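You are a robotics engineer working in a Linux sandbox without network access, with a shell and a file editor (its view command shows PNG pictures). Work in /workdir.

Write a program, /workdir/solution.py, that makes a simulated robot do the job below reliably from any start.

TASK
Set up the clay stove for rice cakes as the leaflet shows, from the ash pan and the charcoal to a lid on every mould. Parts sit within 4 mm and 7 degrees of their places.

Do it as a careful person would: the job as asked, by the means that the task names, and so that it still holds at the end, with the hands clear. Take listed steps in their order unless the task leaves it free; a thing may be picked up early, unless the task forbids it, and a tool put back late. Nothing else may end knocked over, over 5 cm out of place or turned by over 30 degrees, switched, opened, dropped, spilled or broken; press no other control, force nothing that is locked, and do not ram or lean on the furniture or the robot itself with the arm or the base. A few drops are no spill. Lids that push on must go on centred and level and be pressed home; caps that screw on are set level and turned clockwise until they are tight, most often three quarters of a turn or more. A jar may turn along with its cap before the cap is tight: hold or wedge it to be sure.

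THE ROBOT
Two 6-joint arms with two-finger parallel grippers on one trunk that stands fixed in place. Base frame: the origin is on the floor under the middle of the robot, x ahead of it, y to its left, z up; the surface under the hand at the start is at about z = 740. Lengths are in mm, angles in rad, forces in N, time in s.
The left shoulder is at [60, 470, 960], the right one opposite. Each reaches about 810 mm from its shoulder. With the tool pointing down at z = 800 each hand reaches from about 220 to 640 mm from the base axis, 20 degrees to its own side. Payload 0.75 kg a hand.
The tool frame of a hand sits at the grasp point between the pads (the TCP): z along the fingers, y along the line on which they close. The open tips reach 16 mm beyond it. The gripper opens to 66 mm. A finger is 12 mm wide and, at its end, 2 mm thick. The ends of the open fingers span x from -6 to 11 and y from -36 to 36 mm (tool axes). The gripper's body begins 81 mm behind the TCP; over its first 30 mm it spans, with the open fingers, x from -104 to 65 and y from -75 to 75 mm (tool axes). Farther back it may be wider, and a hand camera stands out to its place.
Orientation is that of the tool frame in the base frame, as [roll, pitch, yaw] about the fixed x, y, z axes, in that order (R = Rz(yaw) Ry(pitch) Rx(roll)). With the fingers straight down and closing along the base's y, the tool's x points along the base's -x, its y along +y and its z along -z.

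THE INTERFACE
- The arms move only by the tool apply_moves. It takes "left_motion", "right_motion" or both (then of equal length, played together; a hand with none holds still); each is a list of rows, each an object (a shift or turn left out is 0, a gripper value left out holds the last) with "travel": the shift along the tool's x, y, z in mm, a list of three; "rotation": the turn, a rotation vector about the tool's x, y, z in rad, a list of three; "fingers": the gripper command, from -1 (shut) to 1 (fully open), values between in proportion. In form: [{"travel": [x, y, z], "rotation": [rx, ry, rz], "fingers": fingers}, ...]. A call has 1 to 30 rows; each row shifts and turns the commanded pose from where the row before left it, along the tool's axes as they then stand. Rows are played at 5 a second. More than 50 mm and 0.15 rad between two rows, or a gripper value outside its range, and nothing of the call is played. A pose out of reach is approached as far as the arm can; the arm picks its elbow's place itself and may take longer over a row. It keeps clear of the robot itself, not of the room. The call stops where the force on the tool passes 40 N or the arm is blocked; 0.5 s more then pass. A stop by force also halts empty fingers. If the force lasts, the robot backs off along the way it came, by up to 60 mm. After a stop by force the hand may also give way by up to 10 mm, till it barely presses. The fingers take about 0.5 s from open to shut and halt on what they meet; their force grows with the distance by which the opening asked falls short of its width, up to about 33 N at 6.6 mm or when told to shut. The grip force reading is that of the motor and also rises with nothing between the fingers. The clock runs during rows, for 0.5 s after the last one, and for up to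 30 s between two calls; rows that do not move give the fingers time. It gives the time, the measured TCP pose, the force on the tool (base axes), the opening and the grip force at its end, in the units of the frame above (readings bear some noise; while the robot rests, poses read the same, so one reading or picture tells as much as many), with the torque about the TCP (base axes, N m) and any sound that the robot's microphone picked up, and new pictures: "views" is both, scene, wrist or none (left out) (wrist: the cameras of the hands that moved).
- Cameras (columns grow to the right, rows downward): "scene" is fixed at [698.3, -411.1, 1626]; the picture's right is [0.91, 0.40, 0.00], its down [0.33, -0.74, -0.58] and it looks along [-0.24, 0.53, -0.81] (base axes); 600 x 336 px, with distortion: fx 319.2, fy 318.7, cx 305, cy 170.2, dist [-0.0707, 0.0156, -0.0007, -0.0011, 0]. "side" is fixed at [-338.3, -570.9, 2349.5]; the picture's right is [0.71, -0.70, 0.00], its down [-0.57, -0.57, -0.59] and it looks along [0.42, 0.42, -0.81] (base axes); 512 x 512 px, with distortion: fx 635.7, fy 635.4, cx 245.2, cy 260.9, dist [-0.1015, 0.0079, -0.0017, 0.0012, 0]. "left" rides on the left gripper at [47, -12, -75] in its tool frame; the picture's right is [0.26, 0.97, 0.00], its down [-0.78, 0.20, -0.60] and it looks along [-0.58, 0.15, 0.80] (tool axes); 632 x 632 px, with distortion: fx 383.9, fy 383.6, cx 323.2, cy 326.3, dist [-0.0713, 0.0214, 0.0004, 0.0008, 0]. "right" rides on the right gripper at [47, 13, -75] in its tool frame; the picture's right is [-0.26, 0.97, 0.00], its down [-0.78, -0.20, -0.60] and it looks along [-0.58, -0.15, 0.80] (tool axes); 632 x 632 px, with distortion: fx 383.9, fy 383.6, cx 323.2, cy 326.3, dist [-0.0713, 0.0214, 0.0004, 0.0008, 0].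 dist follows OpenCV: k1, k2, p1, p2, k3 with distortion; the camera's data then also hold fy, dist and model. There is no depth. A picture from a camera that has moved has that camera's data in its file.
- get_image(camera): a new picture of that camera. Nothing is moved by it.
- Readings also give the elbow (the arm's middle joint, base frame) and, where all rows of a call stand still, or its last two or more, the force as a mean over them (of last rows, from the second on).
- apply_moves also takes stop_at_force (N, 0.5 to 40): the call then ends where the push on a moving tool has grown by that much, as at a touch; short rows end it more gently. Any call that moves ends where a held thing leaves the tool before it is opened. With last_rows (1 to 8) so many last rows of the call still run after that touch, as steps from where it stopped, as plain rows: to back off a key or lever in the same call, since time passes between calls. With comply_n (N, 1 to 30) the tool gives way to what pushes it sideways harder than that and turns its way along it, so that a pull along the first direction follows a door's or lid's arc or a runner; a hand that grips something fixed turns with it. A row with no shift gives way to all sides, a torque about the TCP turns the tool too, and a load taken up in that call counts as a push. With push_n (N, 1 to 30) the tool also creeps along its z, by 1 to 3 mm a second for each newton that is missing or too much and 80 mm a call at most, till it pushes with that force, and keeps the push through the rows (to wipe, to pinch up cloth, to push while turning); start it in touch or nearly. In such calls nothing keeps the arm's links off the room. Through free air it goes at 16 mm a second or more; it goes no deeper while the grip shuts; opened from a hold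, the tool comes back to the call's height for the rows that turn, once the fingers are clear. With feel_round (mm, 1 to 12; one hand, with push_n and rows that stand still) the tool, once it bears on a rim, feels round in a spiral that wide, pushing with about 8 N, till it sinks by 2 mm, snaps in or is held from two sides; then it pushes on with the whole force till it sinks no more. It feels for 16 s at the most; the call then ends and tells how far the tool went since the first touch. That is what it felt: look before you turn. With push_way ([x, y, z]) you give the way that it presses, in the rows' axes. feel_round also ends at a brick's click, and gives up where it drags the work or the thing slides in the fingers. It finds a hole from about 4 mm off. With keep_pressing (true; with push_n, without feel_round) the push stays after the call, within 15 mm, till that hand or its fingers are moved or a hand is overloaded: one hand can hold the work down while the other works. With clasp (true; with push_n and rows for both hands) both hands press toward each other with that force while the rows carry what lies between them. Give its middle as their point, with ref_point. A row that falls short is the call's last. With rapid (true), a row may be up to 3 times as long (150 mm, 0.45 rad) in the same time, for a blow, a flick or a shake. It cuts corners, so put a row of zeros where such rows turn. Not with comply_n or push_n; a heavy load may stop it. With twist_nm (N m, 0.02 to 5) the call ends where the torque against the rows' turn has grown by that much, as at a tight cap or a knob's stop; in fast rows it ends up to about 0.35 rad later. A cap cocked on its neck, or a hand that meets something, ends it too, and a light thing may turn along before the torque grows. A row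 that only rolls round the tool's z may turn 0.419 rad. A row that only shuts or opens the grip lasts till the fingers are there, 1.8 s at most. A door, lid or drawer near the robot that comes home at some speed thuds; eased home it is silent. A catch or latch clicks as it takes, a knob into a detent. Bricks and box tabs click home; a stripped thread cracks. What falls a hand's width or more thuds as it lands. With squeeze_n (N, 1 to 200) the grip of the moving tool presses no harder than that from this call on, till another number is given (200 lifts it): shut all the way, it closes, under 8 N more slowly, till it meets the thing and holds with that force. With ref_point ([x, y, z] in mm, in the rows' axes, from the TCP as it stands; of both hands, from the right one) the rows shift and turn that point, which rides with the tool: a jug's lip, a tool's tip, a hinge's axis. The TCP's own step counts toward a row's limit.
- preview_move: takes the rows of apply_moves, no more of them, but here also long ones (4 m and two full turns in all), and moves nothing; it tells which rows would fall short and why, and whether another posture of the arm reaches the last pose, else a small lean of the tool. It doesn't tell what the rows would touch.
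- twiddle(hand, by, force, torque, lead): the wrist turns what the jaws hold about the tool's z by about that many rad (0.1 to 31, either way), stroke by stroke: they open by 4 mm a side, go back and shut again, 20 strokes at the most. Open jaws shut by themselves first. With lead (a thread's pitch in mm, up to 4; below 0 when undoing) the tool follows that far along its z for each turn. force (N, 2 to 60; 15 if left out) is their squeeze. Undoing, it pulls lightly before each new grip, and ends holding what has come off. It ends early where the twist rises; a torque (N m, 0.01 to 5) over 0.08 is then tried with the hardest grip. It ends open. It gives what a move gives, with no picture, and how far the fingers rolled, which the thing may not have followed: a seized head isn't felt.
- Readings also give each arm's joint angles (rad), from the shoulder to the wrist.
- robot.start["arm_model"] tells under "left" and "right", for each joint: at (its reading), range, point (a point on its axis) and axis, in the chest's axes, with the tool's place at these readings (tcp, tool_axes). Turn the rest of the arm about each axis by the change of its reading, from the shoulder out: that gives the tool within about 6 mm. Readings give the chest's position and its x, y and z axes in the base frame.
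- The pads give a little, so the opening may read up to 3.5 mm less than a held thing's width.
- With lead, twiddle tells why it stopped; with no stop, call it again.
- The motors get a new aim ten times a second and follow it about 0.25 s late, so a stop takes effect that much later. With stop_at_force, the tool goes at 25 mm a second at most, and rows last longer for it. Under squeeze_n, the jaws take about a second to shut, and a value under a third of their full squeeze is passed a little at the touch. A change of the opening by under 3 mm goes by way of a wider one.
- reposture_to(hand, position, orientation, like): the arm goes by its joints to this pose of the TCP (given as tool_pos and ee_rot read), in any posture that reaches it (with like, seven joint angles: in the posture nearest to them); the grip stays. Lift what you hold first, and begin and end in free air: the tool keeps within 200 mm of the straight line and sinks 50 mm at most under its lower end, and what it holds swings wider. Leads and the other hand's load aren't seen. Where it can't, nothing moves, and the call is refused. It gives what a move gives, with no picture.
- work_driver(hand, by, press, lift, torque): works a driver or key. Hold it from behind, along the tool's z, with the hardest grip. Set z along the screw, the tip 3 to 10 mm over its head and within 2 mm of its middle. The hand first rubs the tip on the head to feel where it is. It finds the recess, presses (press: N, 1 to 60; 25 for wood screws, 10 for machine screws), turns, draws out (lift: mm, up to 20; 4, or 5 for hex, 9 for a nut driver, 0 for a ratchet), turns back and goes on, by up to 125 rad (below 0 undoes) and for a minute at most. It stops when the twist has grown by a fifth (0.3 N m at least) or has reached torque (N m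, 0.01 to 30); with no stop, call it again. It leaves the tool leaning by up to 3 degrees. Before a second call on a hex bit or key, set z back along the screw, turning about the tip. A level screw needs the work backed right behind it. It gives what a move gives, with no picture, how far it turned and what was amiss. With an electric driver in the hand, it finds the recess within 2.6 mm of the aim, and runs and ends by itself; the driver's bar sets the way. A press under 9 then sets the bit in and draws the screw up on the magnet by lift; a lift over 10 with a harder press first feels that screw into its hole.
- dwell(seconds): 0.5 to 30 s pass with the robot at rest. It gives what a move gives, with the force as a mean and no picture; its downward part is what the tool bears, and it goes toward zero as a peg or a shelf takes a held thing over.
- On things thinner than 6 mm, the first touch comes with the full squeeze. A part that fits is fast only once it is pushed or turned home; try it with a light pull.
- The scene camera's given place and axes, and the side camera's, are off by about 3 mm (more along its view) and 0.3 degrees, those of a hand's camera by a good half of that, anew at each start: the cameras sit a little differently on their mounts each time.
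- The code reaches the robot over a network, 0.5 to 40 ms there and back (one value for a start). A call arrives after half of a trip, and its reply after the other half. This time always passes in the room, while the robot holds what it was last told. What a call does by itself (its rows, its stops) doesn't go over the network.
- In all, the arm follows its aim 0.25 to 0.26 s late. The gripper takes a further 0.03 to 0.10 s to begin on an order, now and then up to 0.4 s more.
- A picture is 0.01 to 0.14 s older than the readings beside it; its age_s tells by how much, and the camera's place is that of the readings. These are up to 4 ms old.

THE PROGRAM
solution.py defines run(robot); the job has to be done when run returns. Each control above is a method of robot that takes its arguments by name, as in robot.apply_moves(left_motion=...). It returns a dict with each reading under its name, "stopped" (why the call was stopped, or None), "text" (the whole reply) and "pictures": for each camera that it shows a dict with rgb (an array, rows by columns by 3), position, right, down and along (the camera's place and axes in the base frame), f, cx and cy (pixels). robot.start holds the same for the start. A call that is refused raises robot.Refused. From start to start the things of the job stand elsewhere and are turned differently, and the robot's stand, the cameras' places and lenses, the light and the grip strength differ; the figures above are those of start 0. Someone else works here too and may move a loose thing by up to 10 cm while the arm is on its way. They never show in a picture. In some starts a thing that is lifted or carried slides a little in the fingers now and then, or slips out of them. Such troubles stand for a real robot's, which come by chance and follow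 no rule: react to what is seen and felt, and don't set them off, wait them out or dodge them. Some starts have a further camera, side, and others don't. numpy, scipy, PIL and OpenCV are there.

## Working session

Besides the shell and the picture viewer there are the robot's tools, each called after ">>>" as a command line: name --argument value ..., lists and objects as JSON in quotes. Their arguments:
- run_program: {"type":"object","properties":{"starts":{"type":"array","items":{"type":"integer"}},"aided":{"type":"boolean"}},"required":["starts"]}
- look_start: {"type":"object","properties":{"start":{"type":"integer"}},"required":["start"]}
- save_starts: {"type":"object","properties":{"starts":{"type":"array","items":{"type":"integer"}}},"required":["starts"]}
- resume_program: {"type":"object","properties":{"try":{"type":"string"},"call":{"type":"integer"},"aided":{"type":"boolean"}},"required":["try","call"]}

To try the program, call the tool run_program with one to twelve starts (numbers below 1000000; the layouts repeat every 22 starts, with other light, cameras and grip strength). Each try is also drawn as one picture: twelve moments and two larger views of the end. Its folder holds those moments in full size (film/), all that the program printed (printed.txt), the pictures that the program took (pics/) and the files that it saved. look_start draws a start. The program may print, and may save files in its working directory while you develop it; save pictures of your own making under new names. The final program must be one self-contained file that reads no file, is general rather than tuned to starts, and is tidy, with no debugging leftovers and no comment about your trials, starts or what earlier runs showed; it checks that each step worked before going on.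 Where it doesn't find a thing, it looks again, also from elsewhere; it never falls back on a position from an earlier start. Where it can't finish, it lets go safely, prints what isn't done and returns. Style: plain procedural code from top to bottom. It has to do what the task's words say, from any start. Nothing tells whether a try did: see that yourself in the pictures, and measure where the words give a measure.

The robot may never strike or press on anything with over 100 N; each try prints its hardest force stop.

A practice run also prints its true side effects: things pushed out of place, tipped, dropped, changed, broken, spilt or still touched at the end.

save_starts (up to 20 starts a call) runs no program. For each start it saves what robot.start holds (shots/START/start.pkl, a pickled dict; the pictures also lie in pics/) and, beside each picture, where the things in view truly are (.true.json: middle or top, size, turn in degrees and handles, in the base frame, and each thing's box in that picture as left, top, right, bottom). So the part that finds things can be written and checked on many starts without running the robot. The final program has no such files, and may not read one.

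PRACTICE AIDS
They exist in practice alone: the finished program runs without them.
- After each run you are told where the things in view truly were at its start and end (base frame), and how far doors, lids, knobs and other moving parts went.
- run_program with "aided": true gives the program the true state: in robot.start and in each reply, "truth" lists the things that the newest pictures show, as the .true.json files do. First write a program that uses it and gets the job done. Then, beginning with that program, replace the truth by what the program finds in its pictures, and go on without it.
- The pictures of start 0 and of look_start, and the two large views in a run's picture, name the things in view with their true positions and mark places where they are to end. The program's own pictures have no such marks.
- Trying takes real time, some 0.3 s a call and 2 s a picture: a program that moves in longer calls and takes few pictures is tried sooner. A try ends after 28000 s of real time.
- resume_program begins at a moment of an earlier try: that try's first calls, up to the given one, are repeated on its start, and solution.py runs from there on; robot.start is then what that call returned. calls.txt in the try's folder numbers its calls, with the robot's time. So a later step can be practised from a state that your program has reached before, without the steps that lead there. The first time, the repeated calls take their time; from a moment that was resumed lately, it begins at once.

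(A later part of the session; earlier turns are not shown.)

>>> run_program --starts '[120,130,131,132,133,134,135,136,137,138]' --aided true

```text
start 120: the program ran to its end; ended at 742 s after 469 calls; force stops 0; side effects: none; picture: runs/030_start120/film.png
truly, at the start (base frame, mm): clay stove middle [492.0, 319.0, 800.0], turned -91.0 degrees; ash pan middle [277.0, 556.0, 756.0], turned -25.0 degrees; charcoal basket middle [289.0, 733.0, 768.0], turned -88.0 degrees; mould plate middle [489.0, 611.0, 745.0], turned -91.0 degrees; clay mould middle [266.0, 103.0, 751.0], turned -14.0 degrees; mould lid middle [256.0, -26.0, 757.0], turned -45.0 degrees; clay mould middle [555.0, -135.0, 751.0], turned 89.0 degrees; mould lid middle [477.0, 81.0, 757.0], turned 55.0 degrees; clay mould middle [358.0, 97.0, 751.0], turned 122.0 degrees; mould lid middle [291.0, -167.0, 757.0], turned 12.0 degrees; clay mould middle [301.0, 252.0, 751.0], turned 75.0 degrees; mould lid middle [368.0, -26.0, 757.0], turned -12.0 degrees; clay mould middle [709.0, 188.0, 751.0], turned -15.0 degrees; mould lid middle [501.0, -42.0, 757.0], turned -83.0 degrees; clay mould middle [598.0, 29.0, 751.0], turned -91.0 degrees; mould lid middle [389.0, -204.0, 757.0], turned 90.0 degrees
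truly, at the end (base frame, mm): clay stove middle [508.0, 345.0, 800.0], turned -151.0 degrees; ash pan middle [473.0, 411.0, 764.0], turned -151.0 degrees; charcoal basket middle [508.0, 345.0, 812.0], turned -150.0 degrees; mould plate middle [508.0, 344.0, 857.0], turned -152.0 degrees; clay mould middle [543.0, 402.0, 861.0], turned 59.0 degrees; mould lid middle [543.0, 403.0, 884.0], turned -2.0 degrees; clay mould middle [576.0, 342.0, 861.0], turned 118.0 degrees; mould lid middle [475.0, 404.0, 884.0], turned 85.0 degrees; clay mould middle [475.0, 404.0, 861.0], turned 164.0 degrees; mould lid middle [473.0, 286.0, 884.0], turned 56.0 degrees; clay mould middle [510.0, 344.0, 861.0], turned 103.0 degrees; mould lid middle [440.0, 346.0, 884.0], turned 28.0 degrees; clay mould middle [472.0, 286.0, 861.0], turned -141.0 degrees; mould lid middle [542.0, 285.0, 884.0], turned -56.0 degrees; clay mould middle [439.0, 345.0, 861.0], turned -43.0 degrees; mould lid middle [575.0, 343.0, 884.0], turned 133.0 degrees
The stove is set up.
clock 742.2 calls 470

start 130: the program ran to its end; ended at 803 s after 456 calls; force stops 0; side effects: none; picture: runs/030_start130/film.png
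truly, at the start (base frame, mm): clay stove middle [474.0, 229.0, 800.0], turned -86.0 degrees; ash pan middle [259.0, 434.0, 756.0], turned -19.0 degrees; charcoal basket middle [279.0, 622.0, 768.0], turned 117.0 degrees; mould plate middle [489.0, 546.0, 745.0], turned -92.0 degrees; clay mould middle [263.0, 263.0, 751.0], turned -30.0 degrees; mould lid middle [479.0, -288.0, 757.0], turned -52.0 degrees; clay mould middle [284.0, -127.0, 751.0], turned 67.0 degrees; mould lid middle [453.0, 35.0, 757.0], turned -74.0 degrees; clay mould middle [485.0, -119.0, 751.0], turned 13.0 degrees; mould lid middle [262.0, -233.0, 757.0], turned -60.0 degrees; clay mould middle [277.0, 119.0, 751.0], turned -8.0 degrees; mould lid middle [369.0, 9.0, 757.0], turned -82.0 degrees; clay mould middle [632.0, -183.0, 751.0], turned -127.0 degrees; mould lid middle [388.0, -149.0, 757.0], turned 142.0 degrees; clay mould middle [560.0, 20.0, 751.0], turned 65.0 degrees; mould lid middle [674.0, 77.0, 757.0], turned -103.0 degrees
truly, at the end (base frame, mm): clay stove middle [472.0, 273.0, 800.0], turned -152.0 degrees; ash pan middle [438.0, 339.0, 764.0], turned -151.0 degrees; charcoal basket middle [473.0, 273.0, 812.0], turned 69.0 degrees; mould plate middle [472.0, 274.0, 857.0], turned -151.0 degrees; clay mould middle [473.0, 274.0, 861.0], turned 73.0 degrees; mould lid middle [541.0, 272.0, 884.0], turned 22.0 degrees; clay mould middle [440.0, 334.0, 861.0], turned 126.0 degrees; mould lid middle [440.0, 334.0, 884.0], turned -45.0 degrees; clay mould middle [437.0, 215.0, 861.0], turned 13.0 degrees; mould lid middle [505.0, 213.0, 884.0], turned -17.0 degrees; clay mould middle [508.0, 331.0, 861.0], turned 66.0 degrees; mould lid middle [508.0, 331.0, 884.0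], turned -38.0 degrees; clay mould middle [541.0, 272.0, 861.0], turned -77.0 degrees; mould lid middle [405.0, 276.0, 884.0], turned -173.0 degrees; clay mould middle [404.0, 276.0, 861.0], turned 112.0 degrees; mould lid middle [436.0, 216.0, 884.0], turned -7.0 degrees
the left arm was stopped: stopped in row 7 (left hand): the held thing left the tool; the commanded pose is now the measured one
The stove is set up.
clock 802.6 calls 457

start 131: the program ran to its end; ended at 672 s after 399 calls; force stops 0; side effects: none; picture: runs/030_start131/film.png
truly, at the start (base frame, mm): clay stove middle [436.0, 341.0, 800.0], turned -90.0 degrees; ash pan middle [239.0, 452.0, 756.0], turned 180.0 degrees; charcoal basket middle [308.0, 822.0, 768.0], turned 78.0 degrees; mould plate middle [480.0, 610.0, 745.0], turned -90.0 degrees; clay mould middle [261.0, 160.0, 751.0], turned -108.0 degrees; mould lid middle [247.0, 291.0, 757.0], turned 146.0 degrees; clay mould middle [275.0, -61.0, 751.0], turned -94.0 degrees; mould lid middle [361.0, 144.0, 757.0], turned 25.0 degrees; clay mould middle [421.0, -182.0, 751.0], turned 21.0 degrees; mould lid middle [292.0, 26.0, 757.0], turned -110.0 degrees; clay mould middle [674.0, 150.0, 751.0], turned 30.0 degrees; mould lid middle [440.0, 23.0, 757.0], turned -87.0 degrees; clay mould middle [522.0, -10.0, 751.0], turned -92.0 degrees; mould lid middle [660.0, 252.0, 757.0], turned -82.0 degrees; clay mould middle [527.0, -166.0, 751.0], turned 27.0 degrees; mould lid middle [552.0, 167.0, 757.0], turned 97.0 degrees
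truly, at the end (base frame, mm): clay stove middle [447.0, 340.0, 800.0], turned -166.0 degrees; ash pan middle [430.0, 413.0, 764.0], turned -166.0 degrees; charcoal basket middle [447.0, 341.0, 812.0], turned 3.0 degrees; mould plate middle [447.0, 339.0, 857.0], turned -166.0 degrees; clay mould middle [447.0, 339.0, 861.0], turned -79.0 degrees; mould lid middle [448.0, 340.0, 884.0], turned -64.0 degrees; clay mould middle [496.0, 387.0, 861.0], turned -33.0 degrees; mould lid middle [496.0, 387.0, 884.0], turned 69.0 degrees; clay mould middle [462.0, 274.0, 861.0], turned 81.0 degrees; mould lid middle [431.0, 405.0, 884.0], turned -66.0 degrees; clay mould middle [398.0, 293.0, 861.0], turned -19.0 degrees; mould lid middle [462.0, 273.0, 884.0], turned -73.0 degrees; clay mould middle [382.0, 359.0, 861.0], turned -48.0 degrees; mould lid middle [513.0, 322.0, 884.0], turned -84.0 degrees; clay mould middle [513.0, 321.0, 861.0], turned 103.0 degrees; mould lid middle [397.0, 293.0, 884.0], turned 96.0 degrees
The stove is set up.
clock 671.6 calls 400

start 132: the program ran to its end; ended at 716 s after 442 calls; force stops 0; side effects: none; picture: runs/030_start132/film.png
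truly, at the start (base frame, mm): clay stove middle [486.0, 277.0, 800.0], turned -85.0 degrees; ash pan middle [273.0, 493.0, 756.0], turned -6.0 degrees; charcoal basket middle [261.0, 692.0, 768.0], turned 138.0 degrees; mould plate middle [492.0, 609.0, 745.0], turned -77.0 degrees; clay mould middle [270.0, 266.0, 751.0], turned -61.0 degrees; mould lid middle [258.0, -22.0, 757.0], turned -52.0 degrees; clay mould middle [278.0, -109.0, 751.0], turned -95.0 degrees; mould lid middle [260.0, 166.0, 757.0], turned -103.0 degrees; clay mould middle [346.0, -4.0, 751.0], turned -86.0 degrees; mould lid middle [399.0, -139.0, 757.0], turned -101.0 degrees; clay mould middle [360.0, 84.0, 751.0], turned -92.0 degrees; mould lid middle [313.0, -196.0, 757.0], turned -81.0 degrees; clay mould middle [479.0, -47.0, 751.0], turned -42.0 degrees; mould lid middle [514.0, 69.0, 757.0], turned -90.0 degrees; clay mould middle [635.0, -81.0, 751.0], turned -171.0 degrees; mould lid middle [529.0, -198.0, 757.0], turned 41.0 degrees
truly, at the end (base frame, mm): clay stove middle [492.0, 292.0, 800.0], turned -157.0 degrees; ash pan middle [463.0, 361.0, 764.0], turned -155.0 degrees; charcoal basket middle [492.0, 291.0, 812.0], turned 70.0 degrees; mould plate middle [492.0, 291.0, 857.0], turned -157.0 degrees; clay mould middle [493.0, 291.0, 861.0], turned -40.0 degrees; mould lid middle [466.0, 355.0, 884.0], turned -30.0 degrees; clay mould middle [425.0, 300.0, 861.0], turned -13.0 degrees; mould lid middle [494.0, 290.0, 884.0], turned -66.0 degrees; clay mould middle [467.0, 355.0, 861.0], turned -50.0 degrees; mould lid middle [451.0, 238.0, 884.0], turned -56.0 degrees; clay mould middle [534.0, 345.0, 861.0], turned -40.0 degrees; mould lid middle [519.0, 231.0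, 884.0], turned -29.0 degrees; clay mould middle [451.0, 237.0, 861.0], turned -2.0 degrees; mould lid middle [424.0, 300.0, 884.0], turned -68.0 degrees; clay mould middle [560.0, 284.0, 861.0], turned -93.0 degrees; mould lid middle [560.0, 283.0, 884.0], turned 109.0 degrees
The stove is set up.
clock 716.0 calls 443

start 133: the program ran to its end; ended at 995 s after 637 calls; force stops 0; side effects: none; picture: runs/030_start133/film.png
truly, at the start (base frame, mm): clay stove middle [467.0, 17.0, 800.0], turned 92.0 degrees; ash pan middle [272.0, 227.0, 756.0], turned 1.0 degrees; charcoal basket middle [269.0, 510.0, 768.0], turned -78.0 degrees; mould plate middle [494.0, 369.0, 745.0], turned 74.0 degrees; clay mould middle [242.0, -152.0, 751.0], turned 28.0 degrees; mould lid middle [260.0, -241.0, 757.0], turned -179.0 degrees; clay mould middle [271.0, -360.0, 751.0], turned -8.0 degrees; mould lid middle [444.0, -186.0, 757.0], turned 7.0 degrees; clay mould middle [340.0, -161.0, 751.0], turned 90.0 degrees; mould lid middle [318.0, -509.0, 757.0], turned 25.0 degrees; clay mould middle [453.0, -284.0, 751.0], turned 127.0 degrees; mould lid middle [541.0, -458.0, 757.0], turned 80.0 degrees; clay mould middle [716.0, -219.0, 751.0], turned 87.0 degrees; mould lid middle [531.0, -180.0, 757.0], turned -98.0 degrees; clay mould middle [627.0, -269.0, 751.0], turned -101.0 degrees; mould lid middle [450.0, -383.0, 757.0], turned -31.0 degrees
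truly, at the end (base frame, mm): clay stove middle [460.0, 53.0, 800.0], turned 166.0 degrees; ash pan middle [479.0, 125.0, 764.0], turned 167.0 degrees; charcoal basket middle [460.0, 53.0, 812.0], turned 176.0 degrees; mould plate middle [460.0, 53.0, 857.0], turned -14.0 degrees; clay mould middle [461.0, 55.0, 861.0], turned -75.0 degrees; mould lid middle [527.0, 70.0, 884.0], turned -57.0 degrees; clay mould middle [394.0, 35.0, 861.0], turned -37.0 degrees; mould lid middle [477.0, 119.0, 884.0], turned -142.0 degrees; clay mould middle [527.0, 71.0, 861.0], turned 138.0 degrees; mould lid middle [443.0, -13.0, 884.0], turned 28.0 degrees; clay mould middle [410.0, 102.0, 861.0], turned 118.0 degrees; mould lid middle [510.0, 4.0, 884.0], turned 80.0 degrees; clay mould middle [510.0, 5.0, 861.0], turned -82.0 degrees; mould lid middle [411.0, 103.0, 884.0], turned -92.0 degrees; clay mould middle [443.0, -13.0, 861.0], turned -55.0 degrees; mould lid middle [394.0, 34.0, 884.0], turned 15.0 degrees
the pan did not go into the opening
the fingers missed the basket
the basket is not where it was seen
the lid has swung in the fingers
The stove is set up.
clock 995.2 calls 638

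start 134: the program ran to its end; ended at 847 s after 514 calls; force stops 0; side effects: none; picture: runs/030_start134/film.png
truly, at the start (base frame, mm): clay stove middle [492.0, 214.0, 800.0], turned -95.0 degrees; ash pan middle [280.0, 388.0, 756.0], turned 6.0 degrees; charcoal basket middle [299.0, 718.0, 768.0], turned -2.0 degrees; mould plate middle [516.0, 522.0, 745.0], turned -88.0 degrees; clay mould middle [247.0, 102.0, 751.0], turned -93.0 degrees; mould lid middle [252.0, -83.0, 757.0], turned 26.0 degrees; clay mould middle [300.0, -262.0, 751.0], turned -7.0 degrees; mould lid middle [350.0, -27.0, 757.0], turned 145.0 degrees; clay mould middle [551.0, -218.0, 751.0], turned 150.0 degrees; mould lid middle [239.0, 20.0, 757.0], turned -84.0 degrees; clay mould middle [251.0, 243.0, 751.0], turned 11.0 degrees; mould lid middle [452.0, -96.0, 757.0], turned 27.0 degrees; clay mould middle [661.0, -113.0, 751.0], turned 76.0 degrees; mould lid middle [643.0, 17.0, 757.0], turned 39.0 degrees; clay mould middle [486.0, 15.0, 751.0], turned -110.0 degrees; mould lid middle [349.0, -151.0, 757.0], turned 52.0 degrees
truly, at the end (base frame, mm): clay stove middle [490.0, 254.0, 800.0], turned -46.0 degrees; ash pan middle [436.0, 203.0, 764.0], turned -46.0 degrees; charcoal basket middle [491.0, 254.0, 812.0], turned -77.0 degrees; mould plate middle [490.0, 255.0, 857.0], turned -46.0 degrees; clay mould middle [423.0, 273.0, 861.0], turned 41.0 degrees; mould lid middle [440.0, 207.0, 884.0], turned 84.0 degrees; clay mould middle [507.0, 188.0, 861.0], turned 131.0 degrees; mould lid middle [425.0, 272.0, 884.0], turned 175.0 degrees; clay mould middle [474.0, 321.0, 861.0], turned -136.0 degrees; mould lid middle [489.0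, 253.0, 884.0], turned 49.0 degrees; clay mould middle [489.0, 254.0, 861.0], turned 11.0 degrees; mould lid middle [557.0, 237.0, 884.0], turned 64.0 degrees; clay mould middle [539.0, 301.0, 861.0], turned 118.0 degrees; mould lid middle [538.0, 301.0, 884.0], turned 120.0 degrees; clay mould middle [440.0, 207.0, 861.0], turned -121.0 degrees; mould lid middle [507.0, 187.0, 884.0], turned 85.0 degrees
the plate is not where it was seen
the left arm was stopped: stopped in row 5 (left hand): the held thing left the tool; the commanded pose is now the measured one
the right arm was stopped: stopped in row 5 (right hand): the held thing left the tool; the commanded pose is now the measured one
The stove is set up.
clock 846.9 calls 515

start 135: the program ran to its end; ended at 764 s after 470 calls; force stops 0; side effects: none; picture: runs/030_start135/film.png
truly, at the start (base frame, mm): clay stove middle [484.0, 375.0, 800.0], turned 87.0 degrees; ash pan middle [293.0, 634.0, 756.0], turned 8.0 degrees; charcoal basket middle [279.0, 886.0, 768.0], turned -154.0 degrees; mould plate middle [483.0, 667.0, 745.0], turned -88.0 degrees; clay mould middle [279.0, 281.0, 751.0], turned -164.0 degrees; mould lid middle [266.0, 45.0, 757.0], turned -121.0 degrees; clay mould middle [279.0, -92.0, 751.0], turned 87.0 degrees; mould lid middle [342.0, 188.0, 757.0], turned -67.0 degrees; clay mould middle [355.0, 68.0, 751.0], turned -91.0 degrees; mould lid middle [432.0, 74.0, 757.0], turned -86.0 degrees; clay mould middle [276.0, 396.0, 751.0], turned -70.0 degrees; mould lid middle [597.0, -141.0, 757.0], turned -56.0 degrees; clay mould middle [557.0, -19.0, 751.0], turned -85.0 degrees; mould lid middle [520.0, 175.0, 757.0], turned -87.0 degrees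; clay mould middle [445.0, -17.0, 751.0], turned 158.0 degrees; mould lid middle [653.0, 91.0, 757.0], turned -141.0 degrees
truly, at the end (base frame, mm): clay stove middle [476.0, 376.0, 800.0], turned -22.0 degrees; ash pan middle [447.0, 308.0, 764.0], turned -23.0 degrees; charcoal basket middle [476.0, 376.0, 812.0], turned 137.0 degrees; mould plate middle [476.0, 377.0, 857.0], turned 158.0 degrees; clay mould middle [544.0, 386.0, 861.0], turned -110.0 degrees; mould lid middle [501.0, 440.0, 884.0], turned -67.0 degrees; clay mould middle [435.0, 430.0, 861.0], turned 155.0 degrees; mould lid middle [476.0, 377.0, 884.0], turned -28.0 degrees; clay mould middle [502.0, 440.0, 861.0], turned -97.0 degrees; mould lid middle [408.0, 367.0, 884.0], turned -63.0 degrees; clay mould middle [478.0, 376.0, 861.0], turned 77.0 degrees; mould lid middle [518.0, 323.0, 884.0], turned 73.0 degrees; clay mould middle [450.0, 313.0, 861.0], turned -89.0 degrees; mould lid middle [435.0, 429.0, 884.0], turned -49.0 degrees; clay mould middle [408.0, 368.0, 861.0], turned -133.0 degrees; mould lid middle [450.0, 314.0, 884.0], turned 171.0 degrees
the left arm was stopped: stopped in row 9 (left hand): the held thing left the tool; the commanded pose is now the measured one
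the right arm was stopped: stopped in row 10 (right hand): the held thing left the tool; the commanded pose is now the measured one
The stove is set up.
clock 763.5 calls 471

start 136: the program ran to its end; ended at 942 s after 556 calls; force stops 0; side effects: none; picture: runs/030_start136/film.png
truly, at the start (base frame, mm): clay stove middle [473.0, 170.0, 800.0], turned -87.0 degrees; ash pan middle [292.0, 444.0, 756.0], turned -1.0 degrees; charcoal basket middle [327.0, 664.0, 768.0], turned -171.0 degrees; mould plate middle [496.0, 447.0, 745.0], turned -90.0 degrees; clay mould middle [254.0, 129.0, 751.0], turned 96.0 degrees; mould lid middle [202.0, -126.0, 757.0], turned -155.0 degrees; clay mould middle [342.0, -112.0, 751.0], turned -6.0 degrees; mould lid middle [443.0, -20.0, 757.0], turned -100.0 degrees; clay mould middle [592.0, -313.0, 751.0], turned -12.0 degrees; mould lid middle [331.0, -29.0, 757.0], turned 12.0 degrees; clay mould middle [480.0, -98.0, 751.0], turned 0.0 degrees; mould lid middle [365.0, -203.0, 757.0], turned 164.0 degrees; clay mould middle [468.0, -200.0, 751.0], turned -161.0 degrees; mould lid middle [546.0, -17.0, 757.0], turned -78.0 degrees; clay mould middle [585.0, -202.0, 751.0], turned -91.0 degrees; mould lid middle [632.0, -119.0, 757.0], turned 115.0 degrees
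truly, at the end (base frame, mm): clay stove middle [527.0, 173.0, 800.0], turned -165.0 degrees; ash pan middle [509.0, 246.0, 764.0], turned -165.0 degrees; charcoal basket middle [526.0, 172.0, 812.0], turned 98.0 degrees; mould plate middle [527.0, 174.0, 857.0], turned 15.0 degrees; clay mould middle [526.0, 174.0, 861.0], turned 62.0 degrees; mould lid middle [592.0, 155.0, 884.0], turned 125.0 degrees; clay mould middle [478.0, 126.0, 861.0], turned 54.0 degrees; mould lid middle [543.0, 108.0, 884.0], turned -118.0 degrees; clay mould middle [460.0, 192.0, 861.0], turned 98.0 degrees; mould lid middle [478.0, 127.0, 884.0], turned 43.0 degrees; clay mould middle [544.0, 108.0, 861.0], turned 47.0 degrees; mould lid middle [509.0, 240.0, 884.0], turned -121.0 degrees; clay mould middle [575.0, 221.0, 861.0], turned -57.0 degrees; mould lid middle [576.0, 220.0, 884.0], turned 13.0 degrees; clay mould middle [509.0, 241.0, 861.0], turned -1.0 degrees; mould lid middle [460.0, 193.0, 884.0], turned -157.0 degrees
the left arm was stopped: stopped in row 8 (left hand): the held thing left the tool; the commanded pose is now the measured one
the right arm was stopped: stopped in row 10 (right hand): the held thing left the tool; the commanded pose is now the measured one
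the lid slipped out of the fingers
The stove is set up.
clock 942.1 calls 557

start 137: the program ran to its end; ended at 658 s after 381 calls; force stops 0; side effects: none; picture: runs/030_start137/film.png
truly, at the start (base frame, mm): clay stove middle [537.0, 385.0, 800.0], turned -90.0 degrees; ash pan middle [359.0, 624.0, 756.0], turned 17.0 degrees; charcoal basket middle [366.0, 860.0, 768.0], turned -94.0 degrees; mould plate middle [562.0, 714.0, 745.0], turned 87.0 degrees; clay mould middle [290.0, 272.0, 751.0], turned 45.0 degrees; mould lid middle [316.0, 115.0, 757.0], turned 113.0 degrees; clay mould middle [433.0, -17.0, 751.0], turned -159.0 degrees; mould lid middle [377.0, 203.0, 757.0], turned -94.0 degrees; clay mould middle [635.0, -117.0, 751.0], turned -38.0 degrees; mould lid middle [334.0, -2.0, 757.0], turned -111.0 degrees; clay mould middle [540.0, 177.0, 751.0], turned -70.0 degrees; mould lid middle [548.0, 82.0, 757.0], turned -101.0 degrees; clay mould middle [650.0, 104.0, 751.0], turned -142.0 degrees; mould lid middle [715.0, 259.0, 757.0], turned 170.0 degrees; clay mould middle [580.0, -27.0, 751.0], turned 103.0 degrees; mould lid middle [380.0, -142.0, 757.0], turned 52.0 degrees
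truly, at the end (base frame, mm): clay stove middle [536.0, 420.0, 800.0], turned -135.0 degrees; ash pan middle [484.0, 473.0, 764.0], turned -135.0 degrees; charcoal basket middle [534.0, 420.0, 812.0], turned -154.0 degrees; mould plate middle [536.0, 420.0, 857.0], turned 45.0 degrees; clay mould middle [535.0, 420.0, 861.0], turned 89.0 degrees; mould lid middle [487.0, 469.0, 884.0], turned -172.0 degrees; clay mould middle [471.0, 403.0, 861.0], turned -60.0 degrees; mould lid middle [555.0, 485.0, 884.0], turned -19.0 degrees; clay mould middle [602.0, 438.0, 861.0], turned 19.0 degrees; mould lid middle [471.0, 403.0, 884.0], turned -65.0 degrees; clay mould middle [488.0, 468.0, 861.0], turned -86.0 degrees; mould lid middle [519.0, 354.0, 884.0], turned -37.0 degrees; clay mould middle [519.0, 354.0, 861.0], turned -153.0 degrees; mould lid middle [585.0, 370.0, 884.0], turned 178.0 degrees; clay mould middle [584.0, 371.0, 861.0], turned -163.0 degrees; mould lid middle [602.0, 439.0, 884.0], turned 106.0 degrees
the fingers missed the mould
the mould is not where it was seen
The stove is set up.
clock 658.2 calls 382

start 138: the program ran to its end; ended at 786 s after 467 calls; force stops 0; side effects: none; picture: runs/030_start138/film.png
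truly, at the start (base frame, mm): clay stove middle [457.0, 249.0, 800.0], turned 179.0 degrees; ash pan middle [260.0, 439.0, 756.0], turned 5.0 degrees; charcoal basket middle [274.0, 726.0, 768.0], turned 97.0 degrees; mould plate middle [480.0, 598.0, 745.0], turned -82.0 degrees; clay mould middle [270.0, 173.0, 751.0], turned 98.0 degrees; mould lid middle [271.0, -255.0, 757.0], turned -73.0 degrees; clay mould middle [487.0, -224.0, 751.0], turned 168.0 degrees; mould lid middle [356.0, 32.0, 757.0], turned 128.0 degrees; clay mould middle [265.0, -115.0, 751.0], turned 127.0 degrees; mould lid middle [355.0, -79.0, 757.0], turned -86.0 degrees; clay mould middle [256.0, 15.0, 751.0], turned -152.0 degrees; mould lid middle [467.0, -15.0, 757.0], turned -89.0 degrees; clay mould middle [475.0, -105.0, 751.0], turned 32.0 degrees; mould lid middle [574.0, 67.0, 757.0], turned -84.0 degrees; clay mould middle [611.0, -22.0, 751.0], turned 6.0 degrees; mould lid middle [577.0, -194.0, 757.0], turned 60.0 degrees
truly, at the end (base frame, mm): clay stove middle [456.0, 289.0, 800.0], turned 179.0 degrees; ash pan middle [458.0, 364.0, 764.0], turned 180.0 degrees; charcoal basket middle [457.0, 289.0, 812.0], turned 36.0 degrees; mould plate middle [455.0, 289.0, 857.0], turned 179.0 degrees; clay mould middle [456.0, 290.0, 861.0], turned 141.0 degrees; mould lid middle [455.0, 222.0, 884.0], turned -30.0 degrees; clay mould middle [514.0, 253.0, 861.0], turned 167.0 degrees; mould lid middle [517.0, 322.0, 884.0], turned 172.0 degrees; clay mould middle [456.0, 357.0, 861.0], turned 171.0 degrees; mould lid middle [457.0, 357.0, 884.0], turned -42.0 degrees; clay mould middle [516.0, 323.0, 861.0], turned -139.0 degrees; mould lid middle [398.0, 325.0, 884.0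], turned -61.0 degrees; clay mould middle [397.0, 325.0, 861.0], turned 47.0 degrees; mould lid middle [395.0, 256.0, 884.0], turned -83.0 degrees; clay mould middle [454.0, 221.0, 861.0], turned 86.0 degrees; mould lid middle [513.0, 254.0, 884.0], turned 119.0 degrees
The stove is set up.
clock 786.4 calls 468
```

```bash
cd /workdir && ls && ls src tmp | head -100 && python tmp/chk.py 030 2>&1 | tail -60
```

```text
__pycache__
build.sh
final.sh
pics
runs
shots
solution.py
src
start0
tmp
src:
dev.py
devlog.py
p1_motion.py
p2_vision.py
p3_plan.py
p4_work.py
p5_main.py

tmp:
M.pkl
a.txt
acc.py
b2.py
b3.py
base.py
basketcmp.py
bundle.py
calls.py
chk.py
col2.py
collect.py
crop.py
e1.py
e100.py
e101.py
e102.py
e2.py
e3.py
e4.py
e5.py
e70.py
e71.py
e80.py
e81.py
e82.py
e90.py
e91.py
ed.py
exp.py
exp_drop.py
exp_mode_drops.py
fake.py
fakeall.out
fakeall.sh
fakelib.py
geo.py
groups.py
heldcmp.py
kin.py
lag.py
lag_test.py
lay.py
ld.py
lf.py
lm.py
m.png
m2.png
memmon.sh
mont.py
mv.py
off.py
ov
ov.py
panV.pkl
plate_views.pkl
prof
prog.py
prog_r.py
res.py
resume.pkl
rl.py
rp.py
slips.py
solution_025.py
src_015
src_016
src_017
src_018
src_021
src_025
src_c2
st.py
stuck0.pkl
stuck1.pkl
stuck10.pkl
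stuck11.pkl
stuck12.pkl
stuck13.pkl
stuck14.pkl
stuck15.pkl
stuck16.pkl
stuck17.pkl
stuck18.pkl
stuck19.pkl
stuck2.pkl
stuck20.pkl
stuck21.pkl
stuck3.pkl
stuck4.pkl
030_start120 L10 742 s pan 1.4/0 basket 0.0/0 plate 1.0/0 mould 2.2/0 lid 1.3/0 dyaw -1 | in 0 | takes 29 | [] 0
030_start130 L20 802 s pan 1.0/0 basket 1.0/0 plate 1.0/0 mould 1.8/0 lid 1.8/0 dyaw 1 | in 0 | takes 31 | ['356 !! the left arm was stopped: stopped in row 7 (left hand): the hel'] 1
030_start131 L21 671 s pan 1.3/0 basket 1.0/0 plate 1.0/0 mould 1.4/0 lid 1.9/0 dyaw 0 | in 0 | takes 26 | [] 0
030_start132 L0 716 s pan 0.6/0 basket 1.0/0 plate 1.0/0 mould 1.7/0 lid 2.8/0 dyaw 0 | in 2 | takes 24 | [] 0
030_start133 L1 995 s pan 1.0/0 basket 0.0/0 plate 0.0/0 mould 2.3/0 lid 2.9/0 dyaw 0 | in 3 | takes 36 | ['101 !! the pan did not go into the opening', '140 !! the fingers missed the basket', '144 !! the basket is not where it was seen', '605 !! the lid has swung in the fingers'] 4
030_start134 L2 846 s pan 0.8/0 basket 1.0/0 plate 1.0/0 mould 1.9/0 lid 2.5/0 dyaw 0 | in 0 | takes 32 | ['117 !! the plate is not where it was seen', '183 !! the left arm was stopped: stopped in row 5 (left hand): the hel', '216 !! the right arm was stopped: stopped in row 5 (right hand): the h'] 3
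030_start135 L3 763 s pan 1.5/0 basket 0.0/0 plate 1.0/0 mould 2.0/0 lid 1.2/0 dyaw 0 | in 0 | takes 27 | ['110 !! the left arm was stopped: stopped in row 9 (left hand): the hel', '277 !! the right arm was stopped: stopped in row 10 (right hand): the '] 2
030_start136 L4 942 s pan 1.7/0 basket 1.4/0 plate 1.0/0 mould 2.6/0 lid 2.9/0 dyaw 0 | in 0 | takes 34 | ['83 !! the left arm was stopped: stopped in row 8 (left hand): the held', '173 !! the right arm was stopped: stopped in row 10 (right hand): the ', '348 !! the lid slipped out of the fingers'] 3
030_start137 L5 658 s pan 0.7/0 basket 2.0/0 plate 0.0/0 mould 1.1/0 lid 2.3/0 dyaw 0 | in 0 | takes 26 | ['133 !! the fingers missed the mould', '137 !! the mould is not where it was seen'] 2
030_start138 L6 786 s pan 1.0/0 basket 1.0/0 plate 1.0/0 mould 1.4/0 lid 1.7/0 dyaw 0 | in 0 | takes 30 | [] 0
```

```bash
cd /workdir && cat final.sh && cat build.sh && wc -l src/*.py && cat tmp/chk.py
```

```text
#!/bin/sh
cd /workdir && cat src/p[0-9]*.py | grep -v '^ *log(' > solution.py && python - <<'PY'
import ast, re
src = open('/workdir/solution.py').read()
tree = ast.parse(src)
names = [n.name for n in tree.body if isinstance(n, (ast.FunctionDef, ast.ClassDef))]
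names += [t.id for n in tree.body if isinstance(n, ast.Assign) for x in n.targets for t in ast.walk(x) if isinstance(t, ast.Name)]
for n in names:
    if len(re.findall(r'\b' + n + r'\b', src)) < 2 and n != 'run': print('unused', n)
for f in [n for n in ast.walk(tree) if isinstance(n, ast.FunctionDef)]:
    stored = {n.id for n in ast.walk(f) if isinstance(n, ast.Name) and isinstance(n.ctx, ast.Store)} | {a.arg for a in f.args.args}
    loaded = {n.id for n in ast.walk(f) if isinstance(n, ast.Name) and isinstance(n.ctx, ast.Load)}
    for n in stored - loaded - {'_'}: print('unused local', f.name, n)
print('lines', src.count('\n'), 'longest', max(map(len, src.split('\n'))), 'log' , len(re.findall(r'\blog\(', src)), 'open', src.count('open('))
PY
#!/bin/sh
cd /workdir && cat src/p[0-9]*.py src/devlog.py src/dev.py > solution.py && python -c "import ast;ast.parse(open('solution.py').read())"
    48 src/dev.py
    20 src/devlog.py
   348 src/p1_motion.py
   670 src/p2_vision.py
   258 src/p3_plan.py
   595 src/p4_work.py
   238 src/p5_main.py
  2177 total
# end state against the truth, and the troubles, for the runs with a given number
import sys,glob,pickle,re,numpy as np
for d in sorted(sum((glob.glob(f'/workdir/runs/{a}*') for a in sys.argv[1:]),[]),key=lambda d:(d.split('_')[0],int(d.split('start')[-1]))):
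    try: L=pickle.load(open(d+'/log.pkl','rb'))
    except Exception: print(d,'no log'); continue
    T=[e[2]['truth'] for e in L if e[2].get('truth')]
    txt=open(d+'/dev.txt').read().split('\n'); tr=[l[:70] for l in txt if '!!' in l and 'set up' not in l]
    out=''
    if T:
        T=T[-1]; st=[t for t in T if t['name']=='clay stove']; pl=[t for t in T if t['name']=='mould plate']
        if st and pl:
            st,pl=st[0],pl[0]; c=np.array(st['centre'][:2]); a=np.radians(st['yaw']); R=np.array([[np.cos(a),np.sin(a)],[-np.sin(a),np.cos(a)]])
            H=np.array([[0,0]]+[67.8*np.array([np.cos(x),np.sin(x)]) for x in np.radians(30+60*np.arange(6))]); E={}
            for t in T:
                p=R@(t['centre'][:2]-c); n=t['name'].split()[-1]
                e={'pan':np.hypot(p[0],p[1]+74.3),'basket':np.hypot(*p),'plate':np.hypot(*p)}.get(n,np.linalg.norm(H-p,axis=1).min())
                if n!='stove': E.setdefault(n,[]).append((round(float(e),1),t['tilt']))
            out=' '.join(f'{n} {max(v)[0]}/{max(x[1] for x in v)}' for n,v in E.items())+' dyaw %d'%((pl['yaw']-st['yaw']+90)%180-90)
    ins=[l for l in txt if '  in [' in l]
    print(d.split('/')[-1],'L%d'%(int(d.split('start')[-1])%22),int(L[-1][2]['clock']),'s',out,'| in',len(ins),'| takes',sum(' take ' in l for l in txt),'|',tr[:4],len(tr))
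```

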